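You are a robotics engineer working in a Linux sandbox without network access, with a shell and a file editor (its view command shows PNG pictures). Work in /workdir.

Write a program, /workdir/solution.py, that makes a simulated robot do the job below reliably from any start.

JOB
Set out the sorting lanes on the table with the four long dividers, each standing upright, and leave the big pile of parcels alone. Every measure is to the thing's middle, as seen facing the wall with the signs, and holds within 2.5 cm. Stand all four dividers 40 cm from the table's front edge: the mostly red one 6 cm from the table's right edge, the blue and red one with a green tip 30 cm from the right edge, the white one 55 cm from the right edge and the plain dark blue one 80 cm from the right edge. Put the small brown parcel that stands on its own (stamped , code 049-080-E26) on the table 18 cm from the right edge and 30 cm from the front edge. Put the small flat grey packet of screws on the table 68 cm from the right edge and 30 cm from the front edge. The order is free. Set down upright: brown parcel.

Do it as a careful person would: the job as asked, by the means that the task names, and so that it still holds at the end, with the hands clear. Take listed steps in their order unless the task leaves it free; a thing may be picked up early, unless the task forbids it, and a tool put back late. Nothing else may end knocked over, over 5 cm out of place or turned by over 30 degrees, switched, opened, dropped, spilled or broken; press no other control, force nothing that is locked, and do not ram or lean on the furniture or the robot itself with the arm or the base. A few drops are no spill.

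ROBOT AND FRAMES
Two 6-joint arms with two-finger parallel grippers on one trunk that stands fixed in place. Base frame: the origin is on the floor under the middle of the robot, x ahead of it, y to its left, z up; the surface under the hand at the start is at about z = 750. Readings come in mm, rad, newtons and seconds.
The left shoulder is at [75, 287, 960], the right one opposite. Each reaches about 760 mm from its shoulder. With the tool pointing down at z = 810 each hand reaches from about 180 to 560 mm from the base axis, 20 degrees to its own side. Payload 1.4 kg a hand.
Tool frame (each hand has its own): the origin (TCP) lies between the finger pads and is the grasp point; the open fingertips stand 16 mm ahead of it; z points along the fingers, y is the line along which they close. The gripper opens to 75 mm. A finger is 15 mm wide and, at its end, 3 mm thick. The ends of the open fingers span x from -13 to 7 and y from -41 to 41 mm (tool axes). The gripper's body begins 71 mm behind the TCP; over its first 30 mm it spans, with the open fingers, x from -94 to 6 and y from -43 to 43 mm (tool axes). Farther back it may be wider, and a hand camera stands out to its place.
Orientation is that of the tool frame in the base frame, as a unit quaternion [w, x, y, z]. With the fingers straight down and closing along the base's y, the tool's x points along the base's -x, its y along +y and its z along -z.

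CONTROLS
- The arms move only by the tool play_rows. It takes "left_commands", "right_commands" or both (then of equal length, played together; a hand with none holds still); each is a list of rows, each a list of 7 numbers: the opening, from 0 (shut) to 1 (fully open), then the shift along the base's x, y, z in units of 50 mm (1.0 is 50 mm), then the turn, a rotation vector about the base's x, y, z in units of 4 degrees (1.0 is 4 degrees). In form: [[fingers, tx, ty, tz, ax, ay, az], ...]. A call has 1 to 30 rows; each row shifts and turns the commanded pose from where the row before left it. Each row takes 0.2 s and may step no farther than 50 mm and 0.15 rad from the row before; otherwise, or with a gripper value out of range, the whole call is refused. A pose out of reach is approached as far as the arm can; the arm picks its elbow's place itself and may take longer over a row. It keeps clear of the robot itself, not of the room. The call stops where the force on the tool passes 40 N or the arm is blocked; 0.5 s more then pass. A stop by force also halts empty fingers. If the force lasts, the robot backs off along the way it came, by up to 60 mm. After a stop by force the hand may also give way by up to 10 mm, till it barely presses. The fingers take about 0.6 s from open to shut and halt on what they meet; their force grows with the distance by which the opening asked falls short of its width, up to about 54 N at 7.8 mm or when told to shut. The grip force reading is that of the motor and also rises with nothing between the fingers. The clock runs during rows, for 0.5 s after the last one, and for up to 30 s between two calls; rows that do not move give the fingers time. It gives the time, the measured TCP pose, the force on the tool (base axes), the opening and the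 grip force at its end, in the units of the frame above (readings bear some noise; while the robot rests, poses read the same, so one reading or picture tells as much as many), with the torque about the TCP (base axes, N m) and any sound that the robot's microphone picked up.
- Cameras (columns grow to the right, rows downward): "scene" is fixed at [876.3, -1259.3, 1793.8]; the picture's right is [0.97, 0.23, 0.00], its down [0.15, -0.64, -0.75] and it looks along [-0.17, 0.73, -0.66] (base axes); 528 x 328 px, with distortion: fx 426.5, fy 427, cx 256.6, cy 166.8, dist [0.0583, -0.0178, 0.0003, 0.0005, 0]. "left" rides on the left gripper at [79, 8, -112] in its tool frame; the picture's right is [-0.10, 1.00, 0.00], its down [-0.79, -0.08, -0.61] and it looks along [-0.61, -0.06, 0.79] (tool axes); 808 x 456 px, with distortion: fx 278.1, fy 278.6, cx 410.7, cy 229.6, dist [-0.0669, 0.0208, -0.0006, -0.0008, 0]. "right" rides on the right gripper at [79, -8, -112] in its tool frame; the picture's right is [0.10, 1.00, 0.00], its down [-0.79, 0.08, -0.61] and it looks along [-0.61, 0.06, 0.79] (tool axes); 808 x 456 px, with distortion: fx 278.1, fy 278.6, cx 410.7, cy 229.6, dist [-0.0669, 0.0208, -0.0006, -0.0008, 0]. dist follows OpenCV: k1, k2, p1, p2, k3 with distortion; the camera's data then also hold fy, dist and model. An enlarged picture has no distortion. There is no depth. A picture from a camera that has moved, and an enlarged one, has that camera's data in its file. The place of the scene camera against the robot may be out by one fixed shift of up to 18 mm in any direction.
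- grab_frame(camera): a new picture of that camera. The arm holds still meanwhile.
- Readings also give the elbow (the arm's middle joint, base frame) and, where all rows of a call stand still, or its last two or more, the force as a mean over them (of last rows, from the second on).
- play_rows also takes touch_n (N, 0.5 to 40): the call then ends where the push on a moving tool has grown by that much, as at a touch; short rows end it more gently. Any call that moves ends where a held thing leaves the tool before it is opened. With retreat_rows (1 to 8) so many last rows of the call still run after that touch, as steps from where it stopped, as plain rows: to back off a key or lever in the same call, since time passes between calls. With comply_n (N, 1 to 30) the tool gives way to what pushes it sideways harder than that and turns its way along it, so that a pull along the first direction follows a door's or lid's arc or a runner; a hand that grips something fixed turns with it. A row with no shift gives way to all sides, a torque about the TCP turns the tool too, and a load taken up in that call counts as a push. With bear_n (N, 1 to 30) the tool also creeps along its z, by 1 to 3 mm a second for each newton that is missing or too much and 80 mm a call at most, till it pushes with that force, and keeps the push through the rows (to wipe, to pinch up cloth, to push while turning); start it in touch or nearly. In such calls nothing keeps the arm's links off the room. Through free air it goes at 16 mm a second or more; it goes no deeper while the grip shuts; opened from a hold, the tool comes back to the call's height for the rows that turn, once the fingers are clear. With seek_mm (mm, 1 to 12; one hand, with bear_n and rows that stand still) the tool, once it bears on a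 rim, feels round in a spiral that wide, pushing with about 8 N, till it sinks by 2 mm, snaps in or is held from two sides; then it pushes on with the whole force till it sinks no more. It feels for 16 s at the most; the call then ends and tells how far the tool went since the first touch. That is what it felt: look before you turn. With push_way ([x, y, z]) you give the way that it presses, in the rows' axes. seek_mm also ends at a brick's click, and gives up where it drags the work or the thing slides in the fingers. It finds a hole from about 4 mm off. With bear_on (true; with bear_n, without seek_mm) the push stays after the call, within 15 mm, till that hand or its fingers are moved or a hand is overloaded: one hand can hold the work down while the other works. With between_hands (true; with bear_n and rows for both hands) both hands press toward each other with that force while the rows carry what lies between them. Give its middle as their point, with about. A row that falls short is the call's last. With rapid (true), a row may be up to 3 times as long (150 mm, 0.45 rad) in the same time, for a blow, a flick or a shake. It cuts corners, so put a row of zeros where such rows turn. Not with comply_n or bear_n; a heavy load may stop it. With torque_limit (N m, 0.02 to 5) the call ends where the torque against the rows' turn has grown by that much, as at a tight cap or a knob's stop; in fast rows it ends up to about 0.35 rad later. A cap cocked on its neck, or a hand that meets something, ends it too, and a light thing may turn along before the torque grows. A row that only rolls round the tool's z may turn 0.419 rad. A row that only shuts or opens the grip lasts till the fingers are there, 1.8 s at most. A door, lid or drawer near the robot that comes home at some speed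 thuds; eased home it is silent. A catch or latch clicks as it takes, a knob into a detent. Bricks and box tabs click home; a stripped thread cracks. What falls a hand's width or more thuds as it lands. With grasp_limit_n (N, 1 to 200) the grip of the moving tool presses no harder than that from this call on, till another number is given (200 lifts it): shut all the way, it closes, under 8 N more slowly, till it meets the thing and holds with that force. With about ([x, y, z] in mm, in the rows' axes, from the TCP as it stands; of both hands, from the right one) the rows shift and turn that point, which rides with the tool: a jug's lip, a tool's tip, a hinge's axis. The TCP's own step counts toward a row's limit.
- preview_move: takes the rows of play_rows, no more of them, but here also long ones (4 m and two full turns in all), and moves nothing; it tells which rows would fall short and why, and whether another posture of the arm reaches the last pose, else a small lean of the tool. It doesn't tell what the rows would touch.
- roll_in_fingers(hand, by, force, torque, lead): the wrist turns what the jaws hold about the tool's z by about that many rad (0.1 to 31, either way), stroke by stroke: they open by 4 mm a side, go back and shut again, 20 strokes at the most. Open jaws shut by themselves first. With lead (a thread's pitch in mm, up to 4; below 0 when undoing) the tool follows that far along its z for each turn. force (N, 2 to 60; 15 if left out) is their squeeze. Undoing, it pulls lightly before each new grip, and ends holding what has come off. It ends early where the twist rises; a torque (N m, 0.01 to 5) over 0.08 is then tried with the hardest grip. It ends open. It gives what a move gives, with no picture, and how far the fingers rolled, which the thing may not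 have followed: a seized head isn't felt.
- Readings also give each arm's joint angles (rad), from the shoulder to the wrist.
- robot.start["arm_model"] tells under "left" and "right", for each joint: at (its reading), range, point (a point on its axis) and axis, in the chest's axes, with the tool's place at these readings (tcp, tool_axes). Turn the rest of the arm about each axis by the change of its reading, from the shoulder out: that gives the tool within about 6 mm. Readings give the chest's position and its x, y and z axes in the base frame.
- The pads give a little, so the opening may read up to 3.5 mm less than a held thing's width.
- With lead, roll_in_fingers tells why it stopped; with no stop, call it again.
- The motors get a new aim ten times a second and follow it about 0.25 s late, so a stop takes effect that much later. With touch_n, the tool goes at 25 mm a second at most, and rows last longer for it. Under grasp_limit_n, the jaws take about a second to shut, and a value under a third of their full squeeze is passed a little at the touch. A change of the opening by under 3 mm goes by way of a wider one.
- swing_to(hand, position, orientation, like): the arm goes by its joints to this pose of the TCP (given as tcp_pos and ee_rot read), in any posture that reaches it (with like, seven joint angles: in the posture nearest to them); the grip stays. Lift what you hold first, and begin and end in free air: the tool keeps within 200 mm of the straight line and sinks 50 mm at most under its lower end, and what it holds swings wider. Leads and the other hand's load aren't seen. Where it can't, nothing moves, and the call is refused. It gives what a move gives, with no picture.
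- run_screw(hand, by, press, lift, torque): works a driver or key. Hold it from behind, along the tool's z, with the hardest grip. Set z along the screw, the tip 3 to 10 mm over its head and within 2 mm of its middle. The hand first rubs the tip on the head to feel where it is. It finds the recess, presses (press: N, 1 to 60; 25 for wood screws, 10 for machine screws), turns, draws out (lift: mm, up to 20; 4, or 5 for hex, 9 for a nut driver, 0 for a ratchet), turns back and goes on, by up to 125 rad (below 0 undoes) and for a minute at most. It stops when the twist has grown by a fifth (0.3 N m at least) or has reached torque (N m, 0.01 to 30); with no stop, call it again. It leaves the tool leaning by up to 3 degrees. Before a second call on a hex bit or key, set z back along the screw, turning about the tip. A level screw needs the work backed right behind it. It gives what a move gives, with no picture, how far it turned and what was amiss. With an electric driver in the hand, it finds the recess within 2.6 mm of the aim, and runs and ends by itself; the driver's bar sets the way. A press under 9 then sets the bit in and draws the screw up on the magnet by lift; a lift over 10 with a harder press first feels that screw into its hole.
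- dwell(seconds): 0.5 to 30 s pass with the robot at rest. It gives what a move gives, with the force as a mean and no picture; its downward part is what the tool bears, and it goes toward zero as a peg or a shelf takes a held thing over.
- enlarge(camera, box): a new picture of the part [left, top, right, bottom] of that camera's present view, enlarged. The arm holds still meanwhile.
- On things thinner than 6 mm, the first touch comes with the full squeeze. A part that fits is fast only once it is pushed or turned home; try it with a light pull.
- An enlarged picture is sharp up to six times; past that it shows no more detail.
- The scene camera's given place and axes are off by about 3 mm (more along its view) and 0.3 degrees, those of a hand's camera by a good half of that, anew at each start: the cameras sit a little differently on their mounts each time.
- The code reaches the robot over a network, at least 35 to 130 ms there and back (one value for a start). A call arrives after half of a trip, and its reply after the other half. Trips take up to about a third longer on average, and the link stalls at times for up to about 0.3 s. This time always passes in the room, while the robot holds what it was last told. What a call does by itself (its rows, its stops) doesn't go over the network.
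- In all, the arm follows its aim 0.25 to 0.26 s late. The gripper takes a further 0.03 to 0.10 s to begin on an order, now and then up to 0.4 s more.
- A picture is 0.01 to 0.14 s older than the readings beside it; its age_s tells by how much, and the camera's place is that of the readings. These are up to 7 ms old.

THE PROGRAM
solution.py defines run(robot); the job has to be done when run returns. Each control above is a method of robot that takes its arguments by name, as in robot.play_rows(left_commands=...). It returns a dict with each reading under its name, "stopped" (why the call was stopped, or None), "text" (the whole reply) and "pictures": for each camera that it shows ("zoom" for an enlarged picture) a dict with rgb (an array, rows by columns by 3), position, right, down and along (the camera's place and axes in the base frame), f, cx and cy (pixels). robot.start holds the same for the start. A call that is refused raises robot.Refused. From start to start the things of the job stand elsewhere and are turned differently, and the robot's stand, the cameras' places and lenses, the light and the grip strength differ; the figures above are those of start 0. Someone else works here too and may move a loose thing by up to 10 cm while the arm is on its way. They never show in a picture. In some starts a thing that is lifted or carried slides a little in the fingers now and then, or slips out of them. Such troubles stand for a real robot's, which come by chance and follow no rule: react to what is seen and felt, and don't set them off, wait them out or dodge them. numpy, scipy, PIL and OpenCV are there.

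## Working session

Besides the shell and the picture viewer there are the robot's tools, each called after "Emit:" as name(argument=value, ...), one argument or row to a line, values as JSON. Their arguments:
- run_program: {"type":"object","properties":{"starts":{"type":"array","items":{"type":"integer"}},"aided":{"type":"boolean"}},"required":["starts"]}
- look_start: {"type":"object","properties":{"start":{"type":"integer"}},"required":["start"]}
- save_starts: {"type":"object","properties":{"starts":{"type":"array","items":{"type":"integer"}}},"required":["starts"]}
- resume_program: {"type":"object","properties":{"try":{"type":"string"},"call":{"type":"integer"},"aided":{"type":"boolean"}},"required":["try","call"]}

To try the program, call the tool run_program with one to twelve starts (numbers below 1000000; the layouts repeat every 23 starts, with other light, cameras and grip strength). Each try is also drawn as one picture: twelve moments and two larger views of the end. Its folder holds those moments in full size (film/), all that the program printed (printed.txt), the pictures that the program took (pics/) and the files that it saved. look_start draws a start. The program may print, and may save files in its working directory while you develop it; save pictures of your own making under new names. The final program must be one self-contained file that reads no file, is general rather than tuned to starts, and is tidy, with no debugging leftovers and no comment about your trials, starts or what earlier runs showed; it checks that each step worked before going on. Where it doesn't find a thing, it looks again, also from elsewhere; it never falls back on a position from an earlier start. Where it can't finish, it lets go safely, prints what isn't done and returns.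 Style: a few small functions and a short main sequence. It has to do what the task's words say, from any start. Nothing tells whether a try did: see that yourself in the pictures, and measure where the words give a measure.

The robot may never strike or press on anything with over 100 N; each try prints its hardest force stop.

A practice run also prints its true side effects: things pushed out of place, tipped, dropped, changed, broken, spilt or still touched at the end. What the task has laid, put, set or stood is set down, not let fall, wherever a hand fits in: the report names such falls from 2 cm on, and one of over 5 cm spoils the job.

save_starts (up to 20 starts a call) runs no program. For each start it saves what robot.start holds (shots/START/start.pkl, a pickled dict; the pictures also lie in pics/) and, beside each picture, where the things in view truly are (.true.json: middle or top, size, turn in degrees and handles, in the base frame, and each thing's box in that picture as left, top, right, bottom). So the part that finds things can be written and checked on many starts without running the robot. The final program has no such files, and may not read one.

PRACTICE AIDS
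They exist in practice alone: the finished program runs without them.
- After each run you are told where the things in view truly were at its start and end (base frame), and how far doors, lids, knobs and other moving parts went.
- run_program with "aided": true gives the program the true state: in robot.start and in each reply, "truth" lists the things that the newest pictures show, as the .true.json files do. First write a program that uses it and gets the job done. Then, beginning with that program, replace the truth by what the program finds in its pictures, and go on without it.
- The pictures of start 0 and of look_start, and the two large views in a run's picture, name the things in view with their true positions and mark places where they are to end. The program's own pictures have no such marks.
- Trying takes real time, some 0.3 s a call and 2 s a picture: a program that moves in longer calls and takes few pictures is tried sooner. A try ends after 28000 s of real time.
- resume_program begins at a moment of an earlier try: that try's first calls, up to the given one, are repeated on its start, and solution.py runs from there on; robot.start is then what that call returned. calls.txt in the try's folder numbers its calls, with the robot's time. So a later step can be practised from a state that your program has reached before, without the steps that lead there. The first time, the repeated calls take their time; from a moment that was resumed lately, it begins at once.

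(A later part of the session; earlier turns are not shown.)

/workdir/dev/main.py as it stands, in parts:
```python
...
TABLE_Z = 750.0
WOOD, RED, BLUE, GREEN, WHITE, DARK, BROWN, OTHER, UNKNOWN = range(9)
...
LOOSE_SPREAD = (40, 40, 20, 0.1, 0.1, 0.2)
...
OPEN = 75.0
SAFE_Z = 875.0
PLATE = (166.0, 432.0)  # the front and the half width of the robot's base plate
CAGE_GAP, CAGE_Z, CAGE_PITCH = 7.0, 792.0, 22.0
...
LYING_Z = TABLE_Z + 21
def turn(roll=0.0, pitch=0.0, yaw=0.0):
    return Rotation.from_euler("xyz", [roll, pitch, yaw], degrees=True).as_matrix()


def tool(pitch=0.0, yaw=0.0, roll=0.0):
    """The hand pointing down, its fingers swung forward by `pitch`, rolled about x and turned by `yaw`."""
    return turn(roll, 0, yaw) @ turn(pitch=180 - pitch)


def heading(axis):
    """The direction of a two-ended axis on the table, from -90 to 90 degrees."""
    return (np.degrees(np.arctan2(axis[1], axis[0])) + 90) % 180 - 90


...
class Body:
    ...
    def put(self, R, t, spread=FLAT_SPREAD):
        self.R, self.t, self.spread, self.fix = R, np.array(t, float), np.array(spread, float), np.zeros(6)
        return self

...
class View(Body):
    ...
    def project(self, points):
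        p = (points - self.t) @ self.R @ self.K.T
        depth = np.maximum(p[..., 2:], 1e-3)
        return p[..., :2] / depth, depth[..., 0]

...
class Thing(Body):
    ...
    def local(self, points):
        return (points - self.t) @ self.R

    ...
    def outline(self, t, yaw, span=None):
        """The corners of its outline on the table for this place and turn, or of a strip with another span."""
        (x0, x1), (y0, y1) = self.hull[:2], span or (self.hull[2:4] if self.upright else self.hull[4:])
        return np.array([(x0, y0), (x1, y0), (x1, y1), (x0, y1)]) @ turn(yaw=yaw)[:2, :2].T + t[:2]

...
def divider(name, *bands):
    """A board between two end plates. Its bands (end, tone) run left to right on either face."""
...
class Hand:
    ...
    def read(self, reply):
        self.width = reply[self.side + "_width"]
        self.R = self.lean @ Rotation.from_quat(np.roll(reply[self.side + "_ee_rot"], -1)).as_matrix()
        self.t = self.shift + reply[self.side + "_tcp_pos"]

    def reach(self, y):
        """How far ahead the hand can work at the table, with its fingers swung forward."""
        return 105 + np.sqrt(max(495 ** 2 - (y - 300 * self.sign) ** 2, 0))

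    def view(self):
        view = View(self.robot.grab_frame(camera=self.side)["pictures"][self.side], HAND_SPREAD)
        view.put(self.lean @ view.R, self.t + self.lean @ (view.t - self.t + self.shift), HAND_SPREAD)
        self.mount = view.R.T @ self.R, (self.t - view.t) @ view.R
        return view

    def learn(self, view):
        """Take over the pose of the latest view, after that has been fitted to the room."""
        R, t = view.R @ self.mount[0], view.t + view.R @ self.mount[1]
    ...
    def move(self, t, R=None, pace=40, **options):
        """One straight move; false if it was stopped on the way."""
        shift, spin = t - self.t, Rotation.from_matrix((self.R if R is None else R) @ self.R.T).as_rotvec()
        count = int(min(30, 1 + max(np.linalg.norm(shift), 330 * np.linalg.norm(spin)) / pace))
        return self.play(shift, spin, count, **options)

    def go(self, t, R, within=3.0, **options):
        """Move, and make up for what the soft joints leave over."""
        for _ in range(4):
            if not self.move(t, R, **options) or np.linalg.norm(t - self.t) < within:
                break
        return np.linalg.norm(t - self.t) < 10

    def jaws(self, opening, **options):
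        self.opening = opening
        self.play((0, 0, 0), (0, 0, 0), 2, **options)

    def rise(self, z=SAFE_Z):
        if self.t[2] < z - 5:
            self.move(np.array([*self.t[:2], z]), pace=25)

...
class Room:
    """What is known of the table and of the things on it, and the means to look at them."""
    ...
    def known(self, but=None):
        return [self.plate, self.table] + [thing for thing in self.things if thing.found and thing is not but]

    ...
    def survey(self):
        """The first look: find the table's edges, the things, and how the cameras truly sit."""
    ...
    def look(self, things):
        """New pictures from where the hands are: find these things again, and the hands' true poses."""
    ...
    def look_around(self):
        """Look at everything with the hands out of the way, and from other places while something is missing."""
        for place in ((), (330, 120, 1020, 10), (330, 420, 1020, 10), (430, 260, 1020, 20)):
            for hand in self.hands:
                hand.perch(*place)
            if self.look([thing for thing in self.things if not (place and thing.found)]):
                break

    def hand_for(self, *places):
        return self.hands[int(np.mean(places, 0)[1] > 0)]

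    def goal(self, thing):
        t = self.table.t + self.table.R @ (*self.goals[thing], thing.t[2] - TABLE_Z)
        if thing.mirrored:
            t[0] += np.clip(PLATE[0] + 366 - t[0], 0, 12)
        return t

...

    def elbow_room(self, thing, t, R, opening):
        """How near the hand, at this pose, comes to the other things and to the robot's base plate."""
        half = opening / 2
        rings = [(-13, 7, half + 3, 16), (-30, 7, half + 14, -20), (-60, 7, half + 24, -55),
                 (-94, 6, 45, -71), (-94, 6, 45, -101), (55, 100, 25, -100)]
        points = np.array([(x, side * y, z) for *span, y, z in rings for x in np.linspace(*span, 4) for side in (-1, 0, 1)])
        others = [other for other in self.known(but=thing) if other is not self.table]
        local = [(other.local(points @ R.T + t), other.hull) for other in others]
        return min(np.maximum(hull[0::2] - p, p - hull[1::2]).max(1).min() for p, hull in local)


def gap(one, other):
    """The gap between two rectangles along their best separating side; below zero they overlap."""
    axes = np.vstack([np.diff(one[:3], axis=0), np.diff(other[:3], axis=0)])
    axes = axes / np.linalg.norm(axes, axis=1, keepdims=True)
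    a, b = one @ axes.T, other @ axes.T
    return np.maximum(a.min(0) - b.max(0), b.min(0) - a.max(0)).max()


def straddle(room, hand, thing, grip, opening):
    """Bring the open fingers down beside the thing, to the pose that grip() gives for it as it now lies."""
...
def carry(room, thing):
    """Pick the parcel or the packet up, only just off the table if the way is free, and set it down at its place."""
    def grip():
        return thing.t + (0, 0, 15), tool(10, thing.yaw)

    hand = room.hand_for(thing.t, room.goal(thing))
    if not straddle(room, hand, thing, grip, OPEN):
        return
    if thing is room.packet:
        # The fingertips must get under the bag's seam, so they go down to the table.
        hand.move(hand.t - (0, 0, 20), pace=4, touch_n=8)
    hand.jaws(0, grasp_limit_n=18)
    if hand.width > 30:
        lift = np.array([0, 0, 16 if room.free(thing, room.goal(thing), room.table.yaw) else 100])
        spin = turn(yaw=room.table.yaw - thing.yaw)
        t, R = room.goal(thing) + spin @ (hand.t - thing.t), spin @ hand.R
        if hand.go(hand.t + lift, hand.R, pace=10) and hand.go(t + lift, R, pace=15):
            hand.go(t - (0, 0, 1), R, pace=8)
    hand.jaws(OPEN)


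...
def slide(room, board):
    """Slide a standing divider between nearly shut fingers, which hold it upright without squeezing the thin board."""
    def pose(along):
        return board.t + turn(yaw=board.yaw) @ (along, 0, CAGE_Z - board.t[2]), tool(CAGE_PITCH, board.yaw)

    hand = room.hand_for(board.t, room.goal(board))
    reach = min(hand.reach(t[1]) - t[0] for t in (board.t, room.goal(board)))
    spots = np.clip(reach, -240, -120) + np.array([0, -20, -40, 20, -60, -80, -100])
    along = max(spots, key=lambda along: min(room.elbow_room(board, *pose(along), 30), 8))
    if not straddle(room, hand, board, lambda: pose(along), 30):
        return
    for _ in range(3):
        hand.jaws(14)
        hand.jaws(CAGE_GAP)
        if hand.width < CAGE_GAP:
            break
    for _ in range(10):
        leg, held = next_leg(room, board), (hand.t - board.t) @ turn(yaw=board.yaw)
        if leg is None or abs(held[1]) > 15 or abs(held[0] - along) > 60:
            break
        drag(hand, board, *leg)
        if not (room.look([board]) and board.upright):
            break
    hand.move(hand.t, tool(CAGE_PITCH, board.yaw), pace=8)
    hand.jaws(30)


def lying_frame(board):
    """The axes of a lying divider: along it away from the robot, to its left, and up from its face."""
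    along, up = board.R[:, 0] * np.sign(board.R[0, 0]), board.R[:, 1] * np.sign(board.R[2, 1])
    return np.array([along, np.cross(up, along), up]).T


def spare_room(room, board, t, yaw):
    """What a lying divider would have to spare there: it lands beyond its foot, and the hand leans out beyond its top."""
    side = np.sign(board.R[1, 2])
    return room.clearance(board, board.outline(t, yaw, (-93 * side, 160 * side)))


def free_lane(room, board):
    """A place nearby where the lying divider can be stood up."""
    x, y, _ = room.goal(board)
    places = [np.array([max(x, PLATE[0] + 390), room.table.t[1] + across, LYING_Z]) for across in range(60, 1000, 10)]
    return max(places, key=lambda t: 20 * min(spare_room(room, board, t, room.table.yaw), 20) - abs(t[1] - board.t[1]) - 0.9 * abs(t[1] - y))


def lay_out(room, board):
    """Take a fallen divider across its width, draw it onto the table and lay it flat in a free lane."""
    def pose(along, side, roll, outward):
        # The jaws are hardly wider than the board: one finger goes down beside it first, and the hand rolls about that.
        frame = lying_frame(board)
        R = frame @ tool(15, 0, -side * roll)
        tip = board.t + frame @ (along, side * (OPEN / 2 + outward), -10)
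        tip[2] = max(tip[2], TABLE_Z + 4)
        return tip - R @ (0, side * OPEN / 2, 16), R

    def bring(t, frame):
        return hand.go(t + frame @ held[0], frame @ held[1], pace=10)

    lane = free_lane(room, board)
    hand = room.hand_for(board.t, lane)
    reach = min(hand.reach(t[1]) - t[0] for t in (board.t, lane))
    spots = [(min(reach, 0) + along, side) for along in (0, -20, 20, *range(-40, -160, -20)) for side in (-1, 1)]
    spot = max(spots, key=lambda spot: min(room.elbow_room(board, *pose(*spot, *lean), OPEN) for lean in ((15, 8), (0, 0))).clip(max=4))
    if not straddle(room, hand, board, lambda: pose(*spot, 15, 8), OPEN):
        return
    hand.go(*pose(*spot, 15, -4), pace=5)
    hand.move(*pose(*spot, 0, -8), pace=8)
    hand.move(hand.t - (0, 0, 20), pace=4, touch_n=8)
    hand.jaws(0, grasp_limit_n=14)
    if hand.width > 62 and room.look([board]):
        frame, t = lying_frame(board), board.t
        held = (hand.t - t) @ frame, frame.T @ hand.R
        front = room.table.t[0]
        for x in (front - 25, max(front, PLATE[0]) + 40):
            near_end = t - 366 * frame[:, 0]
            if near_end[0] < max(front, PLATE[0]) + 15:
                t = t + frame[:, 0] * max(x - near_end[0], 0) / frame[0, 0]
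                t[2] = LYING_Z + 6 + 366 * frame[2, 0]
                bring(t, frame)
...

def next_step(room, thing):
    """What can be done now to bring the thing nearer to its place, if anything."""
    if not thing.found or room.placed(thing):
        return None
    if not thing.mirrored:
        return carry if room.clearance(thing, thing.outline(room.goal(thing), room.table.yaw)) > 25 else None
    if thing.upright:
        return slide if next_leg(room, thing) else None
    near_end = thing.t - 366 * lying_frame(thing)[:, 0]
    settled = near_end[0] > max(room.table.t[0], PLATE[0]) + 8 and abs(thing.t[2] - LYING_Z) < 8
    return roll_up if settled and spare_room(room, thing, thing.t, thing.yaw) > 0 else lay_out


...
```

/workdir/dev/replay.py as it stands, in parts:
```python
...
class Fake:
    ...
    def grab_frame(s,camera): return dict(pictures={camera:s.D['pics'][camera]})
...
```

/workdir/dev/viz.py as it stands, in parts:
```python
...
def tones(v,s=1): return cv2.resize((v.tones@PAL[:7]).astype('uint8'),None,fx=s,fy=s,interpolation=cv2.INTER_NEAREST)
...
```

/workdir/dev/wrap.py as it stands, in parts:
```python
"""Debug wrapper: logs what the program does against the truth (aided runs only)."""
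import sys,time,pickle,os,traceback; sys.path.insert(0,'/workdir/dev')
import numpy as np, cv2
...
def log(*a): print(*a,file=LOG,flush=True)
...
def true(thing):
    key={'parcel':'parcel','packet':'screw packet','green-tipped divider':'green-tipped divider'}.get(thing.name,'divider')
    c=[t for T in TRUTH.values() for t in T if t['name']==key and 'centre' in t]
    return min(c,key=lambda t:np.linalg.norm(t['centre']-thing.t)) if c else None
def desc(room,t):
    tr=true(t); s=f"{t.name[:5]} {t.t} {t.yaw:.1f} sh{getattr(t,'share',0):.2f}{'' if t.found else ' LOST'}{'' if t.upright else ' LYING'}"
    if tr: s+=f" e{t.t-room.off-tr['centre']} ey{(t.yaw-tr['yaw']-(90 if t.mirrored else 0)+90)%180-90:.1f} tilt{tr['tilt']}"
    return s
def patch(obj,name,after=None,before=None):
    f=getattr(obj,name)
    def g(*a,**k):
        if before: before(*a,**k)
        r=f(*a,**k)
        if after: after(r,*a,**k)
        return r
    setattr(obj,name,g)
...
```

View /workdir/v/a.png

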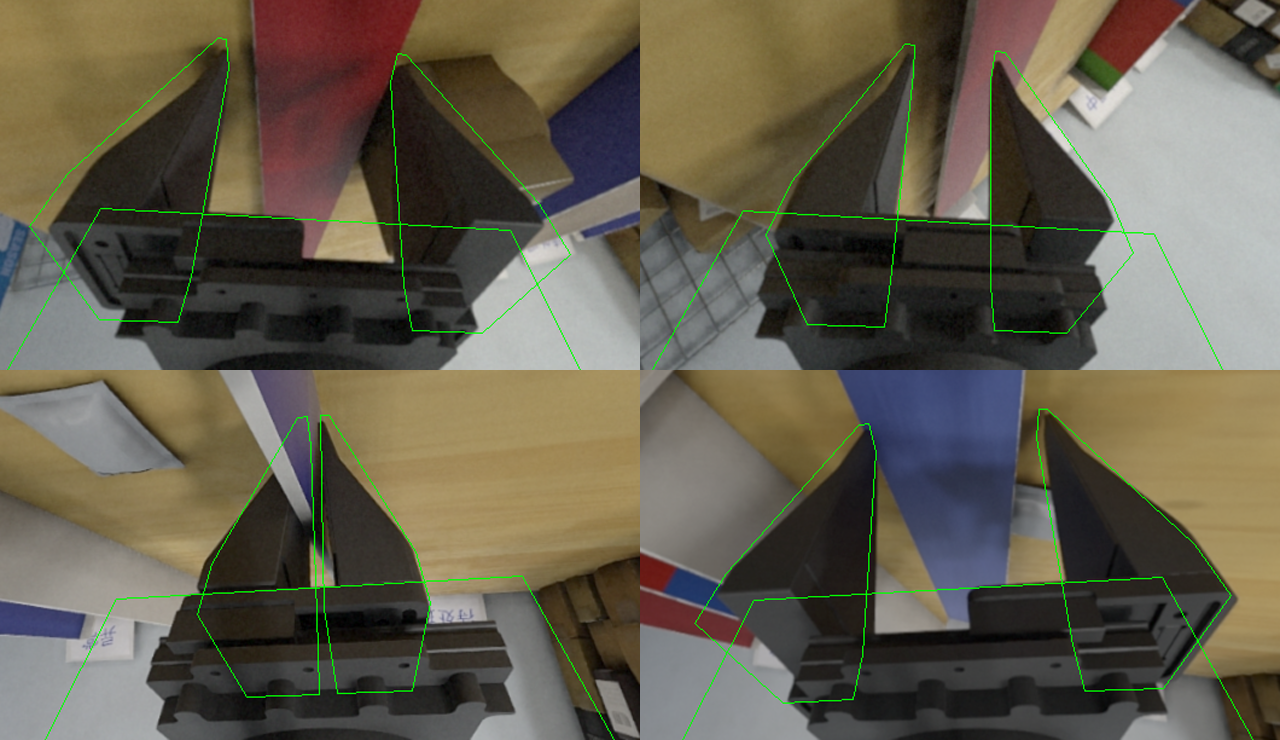

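```bash
cd /workdir && python3 - <<'E'
import re
s=open('dev/main.py').read()
def cut(s,a,b,new):
    i=s.index(a); j=s.index(b,i); return s[:i]+new+s[j:]
s=s.replace('''def heading(axis):''','''def gripper(opening):
    """The corners of the two fingers and of the gripper's body, in the tool frame."""
    rings = [(-10, 4, 17), (-40, 12, -20), (-80, 24, -58), (-94, 24, -72)]
    fingers = [[(x, side * (opening / 2 + y), z) for back, thick, z in rings for x in (back, 7) for y in (0, thick)] for side in (-1, 1)]
    return [np.array(part) for part in (*fingers, [(x, y, z) for x in (-94, 7) for y in (-45, 45) for z in (-66, -140)])]


def heading(axis):''')
s=cut(s,'    def reach(self, y):','    def view(self):','''    def stretch(self, t, R):
        """How much farther the arm could reach than to this pose."""
        return 500 - np.linalg.norm(t - 260 * R[:, 2] - (45, 300 * self.sign, 960))

''')
s=s.replace('''        self.mount = view.R.T @ self.R, (self.t - view.t) @ view.R
''','''        self.mount = view.R.T @ self.R, (self.t - view.t) @ view.R
        for part in gripper(self.width):
            corners = cv2.convexHull(view.project(part @ self.R.T + self.t)[0].astype(np.int32))
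            view.tones[cv2.fillConvexPoly(np.zeros(view.tones.shape[:2], np.uint8), corners, 1) > 0] = np.arange(OTHER) == DARK
''')
s=cut(s,'    def go(self, t, R','    def jaws(','''    def go(self, t, R, within=3.0, pace=40):
        """Move, and make up for what the soft joints leave over. Where the hand is held up, it stops pushing."""
        for _ in range(4):
            if not self.move(t, R, pace) or np.linalg.norm(t - self.t) < within:
                break
            if np.linalg.norm(t - self.t) > 30:
                self.move(2 * self.t - t, pace=pace)
                break
        return np.linalg.norm(t - self.t) < 10

''')
s=cut(s,'    def hand_for(self','    def goal(self','')
s=cut(s,'    def elbow_room(self','def gap(one','''    def elbow_room(self, thing, t, R, opening):
        """How near the hand, at this pose, comes to the other things and to the robot's base plate."""
        parts = gripper(opening) + [np.array([(x, y, -95) for x in (55, 100) for y in (-25, 25)])]
        points = np.vstack([(part[:, None] + part).reshape(-1, 3) / 2 for part in parts]) @ R.T + t
        others = [(other.local(points), other.hull) for other in self.known(but=thing) if other is not self.table]
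        return min(np.maximum(hull[0::2] - local, local - hull[1::2]).max(1).min() for local, hull in others)

    def choose(self, thing, opening, spots, poses):
        """A hand, and the first of the spots whose poses are well within its reach and clear of the other things."""
        options = []
        for rank, spot in enumerate(spots):
            clear = min(self.elbow_room(thing, t, R, opening) for t, R in poses(spot))
            for hand in self.hands:
                stretch = min(hand.stretch(np.array([*t[:2], z]), R) for t, R in poses(spot) for z in (t[2], SAFE_Z + 20))
                options.append(((min(clear, stretch, 6), -rank, stretch), hand, spot))
        return max(options, key=lambda option: option[0])[1:]


''')
s=s.replace('''    hand = room.hand_for(thing.t, room.goal(thing))
''','''    hand, _ = room.choose(thing, OPEN, [None], lambda _: [grip(), (room.goal(thing), tool(10))])
''')
s=cut(s,'    def pose(along):\n        return board.t + turn','    if not straddle(room, hand, board, lambda: pose(along), 30)','''    def pose(along, t, yaw):
        return t + turn(yaw=yaw) @ (along, 0, CAGE_Z - t[2]), tool(CAGE_PITCH, yaw)

    ends = (board.t, board.yaw), (room.goal(board), room.table.yaw)
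    hand, along = room.choose(board, 30, range(-120, -300, -20), lambda along: [pose(along, *end) for end in ends])
''')
s=s.replace("lambda: pose(along), 30)","lambda: pose(along, board.t, board.yaw), 30)")
s=cut(s,'def spare_room(room','def next_step(room','''def free_lane(room, board):
    """Where a lying divider can be stood up, between the things to the right and left of its near end:
    it lands beyond its foot, and the hand leans out beyond its top edge."""
    near_end = board.t - 366 * lying_frame(board)[:, 0]
    spans = [(other.t[1], other.outline(other.t, other.yaw)[:, 1]) for other in room.known(but=board)[2:]]
    right, left = (95, 160) if board.R[1, 2] > 0 else (160, 95)
    least = max([span.max() + right for y, span in spans if y < near_end[1]] + [room.table.t[1] + 95])
    most = min([span.min() - left for y, span in spans if y > near_end[1]] + [room.table.t[1] + 1000])
    y = np.clip(board.t[1], least + 5, most - 5) if least + 10 < most else (least + most) / 2
    return np.array([max(room.goal(board)[0], PLATE[0] + 390), y, LYING_Z])


def lay_out(room, board):
    """Take a fallen divider across its width, draw it onto the table and lay it flat in a free lane."""
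    def pose(along, side, roll, outward):
        # The jaws are hardly wider than the board: one finger goes down beside it first, and the hand rolls about that.
        frame = lying_frame(board)
        R = frame @ tool(15, 0, -side * roll)
        tip = board.t + frame @ (along, side * (OPEN / 2 + outward), -10)
        tip[2] = max(tip[2], TABLE_Z + 4)
        return tip - R @ (0, side * OPEN / 2, 16), R

    lane = free_lane(room, board)
    spots = [(along, side) for along in range(0, -200, -20) for side in (-1, 1)]
    hand, spot = room.choose(board, OPEN, spots, lambda spot: [pose(*spot, 15, 8), pose(*spot, 0, -6), (lane + (spot[0], 0, 30), tool(15))])
    if not straddle(room, hand, board, lambda: pose(*spot, 15, 8), OPEN):
        return
    hand.go(*pose(*spot, 15, -3), pace=5)
    hand.move(*pose(*spot, 0, -6), pace=8)
    hand.move(hand.t - (0, 0, 20), pace=4, touch_n=8)
    hand.jaws(0, grasp_limit_n=14)
    if hand.width > 62 and room.look([board]):
        frame = lying_frame(board)
        near_end = board.t - 366 * frame[:, 0]
        held, grip, face = (hand.t - near_end) @ frame, frame.T @ hand.R, frame.T @ board.R
        # Square it to the table, lift an overhanging end plate above the table's edge, draw it in and lay it down.
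        x, end = max(near_end[0], room.table.t[0] - 45), lane[0] - 366
        for x, z, slope in ((x, max(near_end[2] + 5, LYING_Z - 6), frame[2, 0]), (x, LYING_Z + 14, 0), (end, LYING_Z + 14, 0), (end, LYING_Z - 1, 0)):
            frame = turn(0, -np.degrees(slope), room.table.yaw)
            if not hand.go((x, lane[1], z) + frame @ held, frame @ grip, pace=10):
                hand.move(np.array([*hand.t[:2], LYING_Z]), pace=8, touch_n=10)
                break
        frame = hand.R @ grip.T
        board.put(frame @ face, hand.t + frame @ ((366, 0, 0) - held), LOOSE_SPREAD)
    hand.jaws(OPEN)


def roll_up(room, board):
    """Put a finger under the top edge of a lying divider and roll it onto its feet, between the open fingers."""
    def pose(along, tilt, inward):
        lane, R = turn(yaw=board.yaw), tool(CAGE_PITCH, board.yaw, -side * min(tilt, 45))
        foot = np.array([*board.t[:2], TABLE_Z]) + lane @ (along, -36 * side, 0)
        top = foot + lane @ turn(-side * tilt) @ (0, -21 * side, 72)
        return top + R @ (0, -15 * side, 8) - lane @ (0, inward * side, 0), R

    side = np.sign(board.R[1, 2])
    hand, along = room.choose(board, 36, range(0, -200, -20), lambda along: [pose(along, 90, -28), pose(along, 0, 8)])
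    if not straddle(room, hand, board, lambda: pose(along, 90, -28), 36):
        return
    hand.go(*pose(along, 90, 3), pace=6)
    for tilt in (75, 60, 45, 30, 15, 0):
        if not hand.move(*pose(along, tilt, 8), pace=8):
            break
    board.put(turn(yaw=board.yaw), (*(board.t - (0, 57 * side, 0))[:2], TABLE_Z + 36))


''')
s=s.replace("    return roll_up if settled and spare_room(room, thing, thing.t, thing.yaw) > 0 else lay_out","    return roll_up if settled and abs(free_lane(room, thing)[1] - thing.t[1]) < 15 and abs(thing.yaw) < 8 else lay_out")
open('dev/main.py','w').write(s)
E
cat > dev/x2.py <<'E'
"""Only the righting of a fallen divider."""
import sys,pickle; sys.path.insert(0,'/workdir/dev')
import wrap,main
from main import *
SPY=[False]
def spy(r,h,t,R=None,*a,**k):
    if SPY[0] and a==() and k.get('pace')==8 or SPY[0] and a==(6,):
        h.robot.grab_frame(camera=h.side); h.robot.grab_frame(camera='scene'); tr=wrap.true(SPY[0])
        wrap.log('      spy',wrap.N[0],tr and (tr['centre'],tr['tilt'],tr['yaw']))
def body(robot):
    wrap.VERBOSE=True; wrap.patch(Hand,'move',spy)
    room=Room(robot); room.survey()
    b=[t for t in room.things if not t.upright][0]; wrap.log('top',b.R[:,2].round(2).tolist(),'lane',free_lane(room,b))
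    rolls=0
    for k in range(3):
        step=main.next_step(room,b)
        if b.upright or not step or rolls: break
        SPY[0]=b if step is main.roll_up else False; rolls+=bool(SPY[0])
        step(room,b); SPY[0]=False
        for h in room.hands: h.rise()
        room.look_around(); wrap.log('NOW',wrap.desc(room,b))
def run(robot): wrap.run(robot,body)
E
```

```text
(no output)
```

Emit:
run_program(
  starts=[4,12,19,21],
  aided=true,
)

```text
start 4: the program ran to its end; ended at 118 s after 99 calls; force stops 0; side effects: none; picture: runs/031_start4/film.png
truly, at the start (base frame, mm): divider middle [686.0, -418.0, 786.0], turned -90.0 degrees; sorting table top [795.0, -50.0, 750.0], turned -90.0 degrees; parcel middle [350.0, -260.0, 790.0], turned 0.0 degrees; green-tipped divider middle [628.0, -70.0, 786.0], turned -90.0 degrees; divider middle [652.0, 84.0, 786.0], turned -90.0 degrees; screw packet middle [432.0, 194.0, 758.0], turned 75.0 degrees; divider middle [291.0, 164.0, 801.0], turned -90.0 degrees
truly, at the end (base frame, mm): divider middle [686.0, -418.0, 786.0], turned -90.0 degrees; sorting table top [795.0, -50.0, 750.0], turned -90.0 degrees; parcel middle [350.0, -260.0, 790.0], turned 0.0 degrees; green-tipped divider middle [628.0, -70.0, 786.0], turned -90.0 degrees; divider middle [652.0, 84.0, 786.0], turned -90.0 degrees; screw packet middle [432.0, 194.0, 758.0], turned 75.0 degrees; divider middle [571.0, 474.0, 786.0], turned -93.0 degrees

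start 12: the program ran to its end; ended at 177 s after 166 calls; force stops 0; side effects: none; picture: runs/031_start12/film.png
truly, at the start (base frame, mm): divider middle [433.0, -239.0, 759.0], turned 0.0 degrees; sorting table top [845.0, 50.0, 750.0], turned -90.0 degrees; parcel middle [400.0, -159.0, 790.0], turned -1.0 degrees; green-tipped divider middle [545.0, -11.0, 786.0], turned -90.0 degrees; divider middle [554.0, 211.0, 786.0], turned -90.0 degrees; screw packet middle [493.0, 342.0, 758.0], turned -27.0 degrees; divider middle [701.0, 506.0, 786.0], turned -90.0 degrees
truly, at the end (base frame, mm): divider middle [624.0, -184.0, 786.0], turned -90.0 degrees; sorting table top [845.0, 50.0, 750.0], turned -90.0 degrees; parcel middle [352.0, -125.0, 790.0], turned -3.0 degrees; green-tipped divider middle [545.0, -11.0, 786.0], turned -90.0 degrees; divider middle [554.0, 211.0, 786.0], turned -90.0 degrees; screw packet middle [493.0, 342.0, 758.0], turned -27.0 degrees; divider middle [701.0, 506.0, 786.0], turned -90.0 degrees

start 19: the program ran to its end; ended at 176 s after 142 calls; force stops 0; side effects: none; picture: runs/031_start19/film.png
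truly, at the start (base frame, mm): divider middle [656.0, -307.0, 786.0], turned -92.0 degrees; sorting table top [795.0, 0.0, 750.0], turned -90.0 degrees; parcel middle [350.0, -210.0, 790.0], turned 0.0 degrees; green-tipped divider middle [595.0, 7.0, 786.0], turned -90.0 degrees; divider middle [443.0, 117.0, 761.0], turned -180.0 degrees; screw packet middle [385.0, 269.0, 758.0], turned -69.0 degrees; divider middle [606.0, 422.0, 786.0], turned -90.0 degrees
truly, at the end (base frame, mm): divider middle [656.0, -307.0, 786.0], turned -92.0 degrees; sorting table top [795.0, 0.0, 750.0], turned -90.0 degrees; parcel middle [350.0, -210.0, 790.0], turned 0.0 degrees; green-tipped divider middle [595.0, 7.0, 786.0], turned -90.0 degrees; divider middle [525.0, 192.0, 762.0], turned -179.0 degrees; screw packet middle [386.0, 273.0, 758.0], turned -72.0 degrees; divider middle [606.0, 422.0, 786.0], turned -90.0 degrees

start 21: the program ran to its end; ended at 111 s after 100 calls; force stops 1, the hardest at 40 N; side effects: none; picture: runs/031_start21/film.png
truly, at the start (base frame, mm): divider middle [695.0, -366.0, 786.0], turned -90.0 degrees; sorting table top [795.0, 0.0, 750.0], turned -90.0 degrees; parcel middle [350.0, -210.0, 790.0], turned 0.0 degrees; green-tipped divider middle [541.0, -38.0, 786.0], turned -90.0 degrees; divider middle [598.0, 191.0, 771.0], turned -63.0 degrees; screw packet middle [528.0, 289.0, 758.0], turned -171.0 degrees; divider middle [476.0, 484.0, 786.0], turned -90.0 degrees
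truly, at the end (base frame, mm): divider middle [695.0, -366.0, 786.0], turned -90.0 degrees; parcel middle [350.0, -210.0, 790.0], turned 0.0 degrees; green-tipped divider middle [541.0, -38.0, 786.0], turned -90.0 degrees; divider middle [567.0, 69.0, 771.0], turned -171.0 degrees; screw packet middle [528.0, 289.0, 758.0], turned -171.0 degrees; divider middle [476.0, 484.0, 786.0], turned -90.0 degrees
```

```bash
cd /workdir && F='s/ LYING//;s/ sh0\.[0-9]*//;s/  */ /g'; for s in 4 21 12; do echo == $s; sed -n '/^top/p;/ROLL_UP/,$p' runs/031_start$s/log.txt | sed -n '1p;/spy/,$p' | sed "$F" | cut -c1-120 | grep -v "^look#" | head -20; done; echo == 19;  sed -n '/^top/p;/jaws 0/,/NOW/p' runs/031_start19/log.txt | sed "$F" | cut -c1-120 | head -24; echo == 12; sed -n '/jaws 0/,/NOW/p' runs/031_start12/log.txt | sed "$F" | cut -c1-120 | head -24
```

```text
== 4
top [-0.68, -0.7, 0.22] lane [571. 403. 771.]
 spy 74 ([567.0, 406.0, 771.0], 90, -88.0)
 move#75 [549. 394. 794.] err [ -5. 1. -14.] F [ 6. -1. -3.] w35.9
 spy 77 ([567.0, 406.0, 771.0], 90, -88.0)
 move#78 [550. 407. 810.] err [ 2. -1. 2.] F [ 3. 0. -4.] w35.9
 spy 80 ([567.0, 406.0, 771.0], 90, -88.0)
 move#81 [550. 423. 821.] err [-0. -0. -1.] F [ 2. -1. -4.] w35.9
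 spy 83 ([567.0, 406.0, 771.0], 90, -88.0)
 move#84 [551. 442. 824.] err [-2. 1. -1.] F [-0. -0. -3.] w35.9
 spy 86 ([567.0, 406.0, 771.0], 90, -88.0)
 move#87 [552. 461. 822.] err [ 5. -1. 12.] F [-11. -2. 0.] w35.9
 spy 89 ([567.0, 406.0, 771.0], 90, -88.0)
 move#90 [552. 479. 815.] err [1. 0. 1.] F [-1. -1. 1.] w35.9
 spy 92 ([567.0, 406.0, 771.0], 90, -88.0)
 move#93 [553. 479. 875.] err [ -3. -2. -18.] F [-3. -0. -3.] w35.9
NOW blue [573. 470. 786.] -3.3 e[ 2. -1. -0.] ey-0.3 tilt0
done 278s
== 21
top [-0.09, 1.0, -0.01] lane [563. 93. 771.]
 spy 75 ([568.0, 92.0, 771.0], 90, -91.0)
 move#76 [386. 104. 794.] err [-4. 2. -6.] F [-1. 1. -6.] w35.7
 spy 78 ([568.0, 92.0, 771.0], 90, -91.0)
 move#79 [386. 91. 810.] err [ 0. -1. 1.] F [-0. 0. -4.] w35.7
 spy 81 ([568.0, 92.0, 771.0], 90, -91.0)
 move#82 [386. 75. 821.] err [0. 0. 0.] F [-0. 1. -5.] w35.7
 spy 84 ([568.0, 92.0, 771.0], 90, -91.0)
 move#85 [386. 56. 824.] err [1. 0. 1.] F [-1. 1. -2.] w35.7
 spy 87 ([568.0, 92.0, 771.0], 90, -91.0)
 move#88 [386. 37. 822.] err [ 3. -0. 6.] F [-3. 3. 0.] w35.7
 spy 90 ([568.0, 92.0, 771.0], 90, -91.0)
 move#91 [386. 19. 815.] err [ 0. -2. -1.] F [-1. 2. -1.] w35.7
 spy 93 ([568.0, 92.0, 771.0], 90, -91.0)
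 move#94 [386. 18. 875.] err [ -2. 2. -10.] F [ 1. 0. -3.] w35.7
NOW white [563. 72. 770.] 3.5 e[ 2. -1. -1.] ey84.5 tilt90
done 248s
== 12
top [-0.03, -1.0, 0.01] lane [ 620. -293. 771.]
 spy 132 ([621.0, -256.0, 771.0], 90, -90.0)
 move#133 [ 583. -273. 776.] err [ 1. 8. -1.] F [10. -5. -0.] w35.6
 spy 135 ([621.0, -256.0, 771.0], 90, -90.0)
 move#136 [ 583. -273. 776.] err [-0. 4. -1.] F [ 3. -0. 1.] w35.6
 spy 138 ([621.0, -256.0, 771.0], 90, -90.0)
 move#139 [ 583. -273. 776.] err [-1. 2. -1.] F [0. 3. 0.] w35.6
 spy 141 ([621.0, -256.0, 771.0], 90, -90.0)
 move#142 [ 583. -260. 794.] err [ -5. -5. -10.] F [ 2. -2. -3.] w35.6
 spy 144 ([621.0, -256.0, 771.0], 90, -90.0)
 move#145 [ 583. -248. 810.] err [-2. 0. -3.] F [-5. 1. -2.] w35.6
 spy 147 ([621.0, -256.0, 771.0], 90, -90.0)
 move#148 [ 583. -232. 821.] err [2. 1. 4.] F [ 8. -3. -2.] w35.6
 spy 150 ([621.0, -256.0, 771.0], 90, -90.0)
 move#151 [ 582. -213. 824.] err [-0. -1. -2.] F [10. -2. -2.] w35.6
 spy 153 ([621.0, -256.0, 771.0], 90, -90.0)
 move#154 [ 582. -194. 822.] err [1. 1. 6.] F [-5. 0. -1.] w35.6
 spy 156 ([621.0, -256.0, 771.0], 90, -90.0)
 move#157 [ 582. -176. 815.] err [ 3. -1. 7.] F [-8. -2. 0.] w35.6
 spy 159 ([621.0, -256.0, 771.0], 90, -90.0)
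== 19
top [0.13, -0.99, 0.02] lane [571. 151. 771.]
 jaws 0 -> l [396.3 97.3 770.6] y8.3 w70.7
 look#43 white [446. 99. 760.] 8.5 e[-2. -2. -1.] ey-84.5 tilt90 | l [396.9 93.9 768.7] y8.2 w70.7
 move#44 [442. 152. 783.] err [ 1. -1. -0.] F [-5. 2. -0.] w70.7
 move#45 [443. 152. 795.] err [-1. 2. -2.] F [-6. 1. 1.] w70.7
 move#46 [443. 152. 795.] err [-0. -0. -1.] F [-3. 2. -1.] w70.7
 move#47 [522. 152. 795.] err [-42. -2. -7.] F [-8. -1. -0.] w70.7
 move#48 [439. 149. 781.] err [37. 3. 3.] F [ 7. -1. -1.] w70.7
 move#49 [476. 152. 771.] err [ 0. -0. 10.] T F [1. 0. 1.] w70.7
 move#51 [482. 150. 875.] err [ -4. 1. -13.] F [-1. 2. -1.] w74.5
look#57 gre[ -26. -216.] red[ -87. -142.] blu[ -37. -132.] whi[ 44. -120.]LYING par[ 121. -119.] pac[ 84. -99.]
NOW white [527. 152. 761.] -0.1 e[ 1. -1. -1.] ey89.9 tilt90
 jaws 0 -> l [487.1 156.1 765.4] y-0.8 w70.7
 look#90 white [525. 156. 760.] -0.4 e[-1. -1. -2.] ey-88.4 tilt90 | l [487.8 157.4 767.8] y-0.8 w70.7
 move#91 [488. 151. 781.] err [ -2. 2. -10.] F [-6. 2. 1.] w70.7
 move#92 [488. 151. 781.] err [-4. 2. -7.] F [-1. 1. -1.] w70.7
 move#93 [488. 151. 781.] err [-2. 0. -3.] F [-2. 2. -2.] w70.7
 move#94 [488. 151. 781.] err [-1. 0. -0.] F [ 3. -2. -3.] w70.7
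 move#95 [488. 151. 794.] err [ 1. -0. 1.] F [-4. 1. -3.] w70.7
 move#96 [535. 151. 794.] err [-40. -5. -1.] F [-16. 2. -2.] w70.7
 move#97 [454. 141. 791.] err [36. 5. 2.] F [ 8. -2. -1.] w70.7
 move#98 [490. 146. 771.] err [ 1. -0. 10.] T F [ 4. -2. 0.] w70.7
 move#100 [496. 144. 875.] err [ -1. 1. -10.] F [-0. 0. -5.] w74.5
look#106 gre[ -26. -216.] red[ -87. -142.] blu[ -37. -132.] whi[ 47. -113.]LYING par[ 121. -119.] pac[ 84. -99.]
== 12
 jaws 0 -> r [ 363.2 -229.6 766.5] y-2.3 w70.8
 look#94 red d [ 432. -233. 757.] -2.8 e[ 1. -1. -3.] ey84.2 tilt90 | r [ 362.9 -228.8 766.2] y-2.2 w70.8
 move#95 [ 471. -256. 784.] err [-1. -0. 0.] F [-6. 0. 0.] w70.8
 move#96 [ 472. -256. 796.] err [0. 0. 0.] F [-4. -1. 0.] w70.8
 move#97 [ 551. -256. 796.] err [1. 1. 1.] F [-9. -0. -1.] w70.8
 move#98 [ 551. -256. 781.] err [ 2. -1. 5.] F [ 2. -0. 2.] w70.8
 move#99 [ 551. -256. 781.] err [ 1. -1. -0.] F [4. 1. 2.] w70.8
 move#101 [ 551. -256. 875.] err [ -4. -0. -15.] F [ 7. 1. -1.] w74.8
look#107 gre[ 74. -149.] red[ 0. -143.]LYING blu[ -83. -167.] whi[ 67. -121.] par[ 169. -153.] pac[ 26. -121.]
NOW red d [ 619. -255. 768.] 0.7 e[ 1. -1. -3.] ey0.7 tilt90
```

```bash
cd /workdir && F='s/ LYING//;s/ sh0\.[0-9]*//;s/  */ /g'; echo == 12; sed -n '/LAY_OUT/,/jaws 0/p' runs/031_start12/log.txt | sed "$F" | cut -c1-130 | head -42;  echo == 21; grep -B4 -A5 "STOP.*40 N" runs/031_start21/log.txt | sed "$F" | cut -c1-130; for s in 4 12; do grep "NOW" runs/031_start$s/log.txt | tail -1; done
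```

```text
== 12
LAY_OUT red divider goal [ 620. -398. 757.]
 look#15 red d [ 431. -240. 758.] -2.0 e[ 1. -2. -1.] ey88.0 tilt90 | r [ 286.6 -220.1 892. ] y-2.8 w75.2
 move#16 [ 287. -222. 838.] err [3. 0. 3.] F [0. 1. 2.] w75.2
 move#17 [ 287. -222. 838.] err [-0. 0. -1.] F [-0. -0. 1.] w75.2
 look#20 red d [ 431. -239. 757.] -1.9 e[ 1. -2. -2.] ey88.1 tilt90 | r [ 287.1 -220.1 837. ] y-2.4 w75.2
 move#21 [ 287. -221. 838.] err [-4. -2. -4.] F [-1. -2. 1.] w75.2
 move#22 [ 287. -221. 838.] err [1. 1. 0.] F [ 0. -1. -1.] w75.2
 move#23 [ 287. -221. 838.] err [1. 1. 1.] F [ 1. -1. 1.] w75.2
 move#24 [ 287. -221. 838.] err [2. 0. 1.] F [1. 0. 0.] w75.2
 STOP 25 touch
 move#25 [ 287. -221. 779.] err [-3. -4. 23.] T F [ 1. -0. -0.] w75.2
 look#30 red d [ 431. -239. 756.] -2.0 e[ 1. -2. -3.] ey88.0 tilt90 | r [ 287.9 -220. 876.1] y-2.9 w75.2
 move#31 [ 287. -220. 840.] err [1. 2. 7.] F [ 1. -1. 2.] w75.2
 move#32 [ 287. -220. 840.] err [-1. -0. -2.] F [1. 0. 2.] w75.2
 look#35 red d [ 431. -239. 757.] -2.0 e[ 1. -2. -2.] ey88.0 tilt90 | r [ 285.7 -221.3 837.7] y-2.4 w75.2
 move#36 [ 287. -221. 840.] err [ 0. 1. -2.] F [ 4. 2. -1.] w75.2
 move#37 [ 287. -221. 840.] err [1. 0. 0.] F [2. 2. 0.] w75.2
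 move#38 [ 287. -221. 840.] err [-1. -0. 1.] F [ 3. 3. -2.] w75.2
 STOP 39 touch
 move#39 [ 287. -221. 779.] err [-3. -2. 24.] T F [-0. -2. -0.] w75.2
 look#45 red d [ 431. -239. 756.] -2.0 e[ 1. -2. -3.] ey88.0 tilt90 | r [ 287.1 -219.1 876.4] y-2.4 w75.2
 move#46 [ 287. -221. 840.] err [2. 4. 4.] F [-0. -1. 2.] w75.2
 move#47 [ 287. -221. 840.] err [ 0. 1. -0.] F [-0. 0. 3.] w75.2
 look#50 red d [ 431. -239. 757.] -2.0 e[ 1. -2. -2.] ey88.0 tilt90 | r [ 287.6 -218.4 839. ] y-2.3 w75.2
 move#51 [ 287. -220. 840.] err [ 1. -0. -1.] F [0. 2. 1.] w75.2
 move#52 [ 287. -220. 840.] err [ 0. -0. -1.] F [1. 1. 0.] w75.2
 move#53 [ 287. -220. 840.] err [ 0. -1. -1.] F [2. 2. 0.] w75.2
 move#54 [ 287. -220. 840.] err [ 0. -1. -1.] F [1. 1. 0.] w75.2
 STOP 55 touch
 move#55 [ 287. -220. 779.] err [-2. -2. 23.] T F [1. 2. 0.] w75.2
 look#60 red d [ 431. -239. 756.] -2.0 e[ 1. -2. -3.] ey88.0 tilt90 | r [ 288.2 -222. 877.1] y-2.8 w75.2
look#66 gre[ 74. -149.] red[ 188. -159.]LYING blu[ -82. -167.] whi[ 67. -122.] par[ 170. -153.] pac[ 26. -122.]
NOW red d [ 431. -239. 757.] -1.9 e[ 1. -2. -2.] ey88.1 tilt90
LAY_OUT red divider goal [ 620. -398. 757.]
 look#73 red d [ 431. -239. 757.] -2.0 e[ 1. -1. -2.] ey88.0 tilt90 | r [ 365.7 -250.1 892.6] y-1.6 w75.2
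 move#74 [ 366. -249. 837.] err [4. 2. 6.] F [ 0. -0. 4.] w75.2
 move#75 [ 366. -249. 837.] err [-2. 0. -0.] F [-0. -0. 1.] w75.2
 look#78 red d [ 431. -239. 757.] -2.1 e[ 1. -1. -2.] ey87.9 tilt90 | r [ 365. -248.8 837.9] y-1.7 w75.2
 move#79 [ 366. -249. 837.] err [-2. 0. -1.] F [-1. 0. 1.] w75.2
 move#80 [ 366. -249. 837.] err [-1. -0. -1.] F [-1. 1. 1.] w75.2
 move#81 [ 366. -249. 837.] err [-1. -1. -1.] F [-5. 1. 1.] w75.2
 move#82 [ 366. -249. 837.] err [-1. -1. -0.] F [-4. 0. -0.] w75.2
== 21
 move#67 [386. 147. 836.] err [-0. 0. -1.] F [2. 1. 1.] w35.7
 move#68 [386. 147. 776.] err [-0. -0. 1.] T F [0. 2. 3.] w35.7
 move#69 [386. 147. 776.] err [-0. 0. -0.] F [-1. 1. 2.] w35.5
 look#72 white [563. 99. 769.] 0.1 e[ 0. 3. -2.] ey1.1 tilt90 | l [385.5 148.1 775.6] y1.2 w35.5
 STOP 73 stopped in row 5 (left hand): the force on the tool passed its limit at 40 N (the readings are from after the stop); the 
 move#73 [386. 116. 776.] err [ 2. 29. -0.] F [ 0. -0. -0.] w35.5
 spy 75 ([568.0, 92.0, 771.0], 90, -91.0)
 move#76 [386. 104. 794.] err [-4. 2. -6.] F [-1. 1. -6.] w35.7
 spy 78 ([568.0, 92.0, 771.0], 90, -91.0)
 move#79 [386. 91. 810.] err [ 0. -1. 1.] F [-0. 0. -4.] w35.7
NOW blue  [573. 470. 786.] -3.3 sh0.87 e[ 2. -1. -0.] ey-0.3 tilt0
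NOW red d [ 623. -182.  786.] 0.0 sh0.75 e[2. 0. 0.] ey0.0 tilt0
```

```bash
cd /workdir && cat > solution.py <<'E'
import numpy as np
def run(robot):
    def see(tag,r=None):
        T=robot.grab_frame(camera='scene')['truth']
        t=[t for t in T if t['name']=='divider' and t['tilt']>45][0]
        print(tag,t['centre'],t['foot_top_z'],t['yaw'],t['tilt'],*((r['left_tcp_pos'],r['left_wrist_force'],r['left_width']) if r else ()))
    def mv(dx,dz,n=3,ay=0): return robot.play_rows(left_commands=[[0,dx/50/n,0,dz/50/n,0,ay/4/n,0]]*n)
    see('start',robot.start)
    for k in range(5): see('fwd',mv(12,0))
    robot.enlarge(camera='scene',box=[320,90,420,170])
    for k in range(3): see('up',mv(0,8))
    for k in range(2): see('fwd',mv(12,0))
E
```

```text
(no output)
```

Emit:
resume_program(
  try="031_start19",
  call=46,
  aided=true,
)

```text
start 19: the program ran to its end; ended at 73 s after 22 calls; force stops 0; side effects: divider is still touched; picture: runs/032_start19/film.png
truly, at the start (base frame, mm): divider middle [656.0, -307.0, 786.0], turned -92.0 degrees; sorting table top [795.0, 0.0, 750.0], turned -90.0 degrees; parcel middle [350.0, -210.0, 790.0], turned 0.0 degrees; green-tipped divider middle [595.0, 7.0, 786.0], turned -90.0 degrees; divider middle [443.0, 117.0, 761.0], turned -180.0 degrees; screw packet middle [385.0, 269.0, 758.0], turned -69.0 degrees; divider middle [606.0, 422.0, 786.0], turned -90.0 degrees
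truly, at the end (base frame, mm): divider middle [656.0, -307.0, 786.0], turned -92.0 degrees; sorting table top [795.0, 0.0, 750.0], turned -90.0 degrees; parcel middle [350.0, -210.0, 790.0], turned 0.0 degrees; green-tipped divider middle [595.0, 7.0, 786.0], turned -90.0 degrees; divider middle [524.0, 156.0, 800.0], turned -135.0 degrees; screw packet middle [385.0, 269.0, 758.0], turned -69.0 degrees; divider middle [606.0, 422.0, 786.0], turned -90.0 degrees
start [492.0, 159.0, 786.0] [749.0, 823.0] -117.0 86 [441.1, 163.2, 790.8] [-4.2, 1.0, -0.3] 70.7
fwd [505.0, 157.0, 791.0] [749.0, 833.0] -125.0 86 [454.0, 161.7, 794.8] [-4.9, 1.9, -0.3] 70.7
fwd [518.0, 157.0, 790.0] [748.0, 832.0] -124.0 86 [467.0, 161.0, 794.1] [-4.6, 1.5, 0.5] 70.7
fwd [525.0, 157.0, 787.0] [749.0, 826.0] -118.0 86 [474.4, 161.6, 792.2] [-6.3, 0.9, -0.9] 70.7
fwd [525.0, 158.0, 783.0] [749.0, 818.0] -112.0 86 [475.6, 161.8, 789.7] [-7.8, 1.1, -0.7] 70.7
fwd [526.0, 158.0, 781.0] [749.0, 813.0] -107.0 86 [476.7, 161.8, 788.2] [-10.3, 1.4, 0.4] 70.7
up [525.0, 158.0, 784.0] [748.0, 820.0] -113.0 85 [476.6, 162.1, 791.6] [-6.2, 0.4, -1.9] 70.7
up [525.0, 159.0, 788.0] [748.0, 828.0] -119.0 85 [476.6, 162.4, 795.3] [-2.0, -1.4, -3.3] 70.7
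up [524.0, 159.0, 792.0] [748.0, 837.0] -125.0 85 [476.0, 162.6, 799.6] [-4.3, -0.5, -3.1] 70.7
fwd [523.0, 157.0, 804.0] [748.0, 860.0] -139.0 86 [476.0, 161.2, 810.3] [-13.2, 1.9, -0.1] 70.7
fwd [524.0, 156.0, 800.0] [749.0, 852.0] -135.0 86 [478.1, 160.5, 808.0] [-15.8, 1.2, -1.5] 70.7
```

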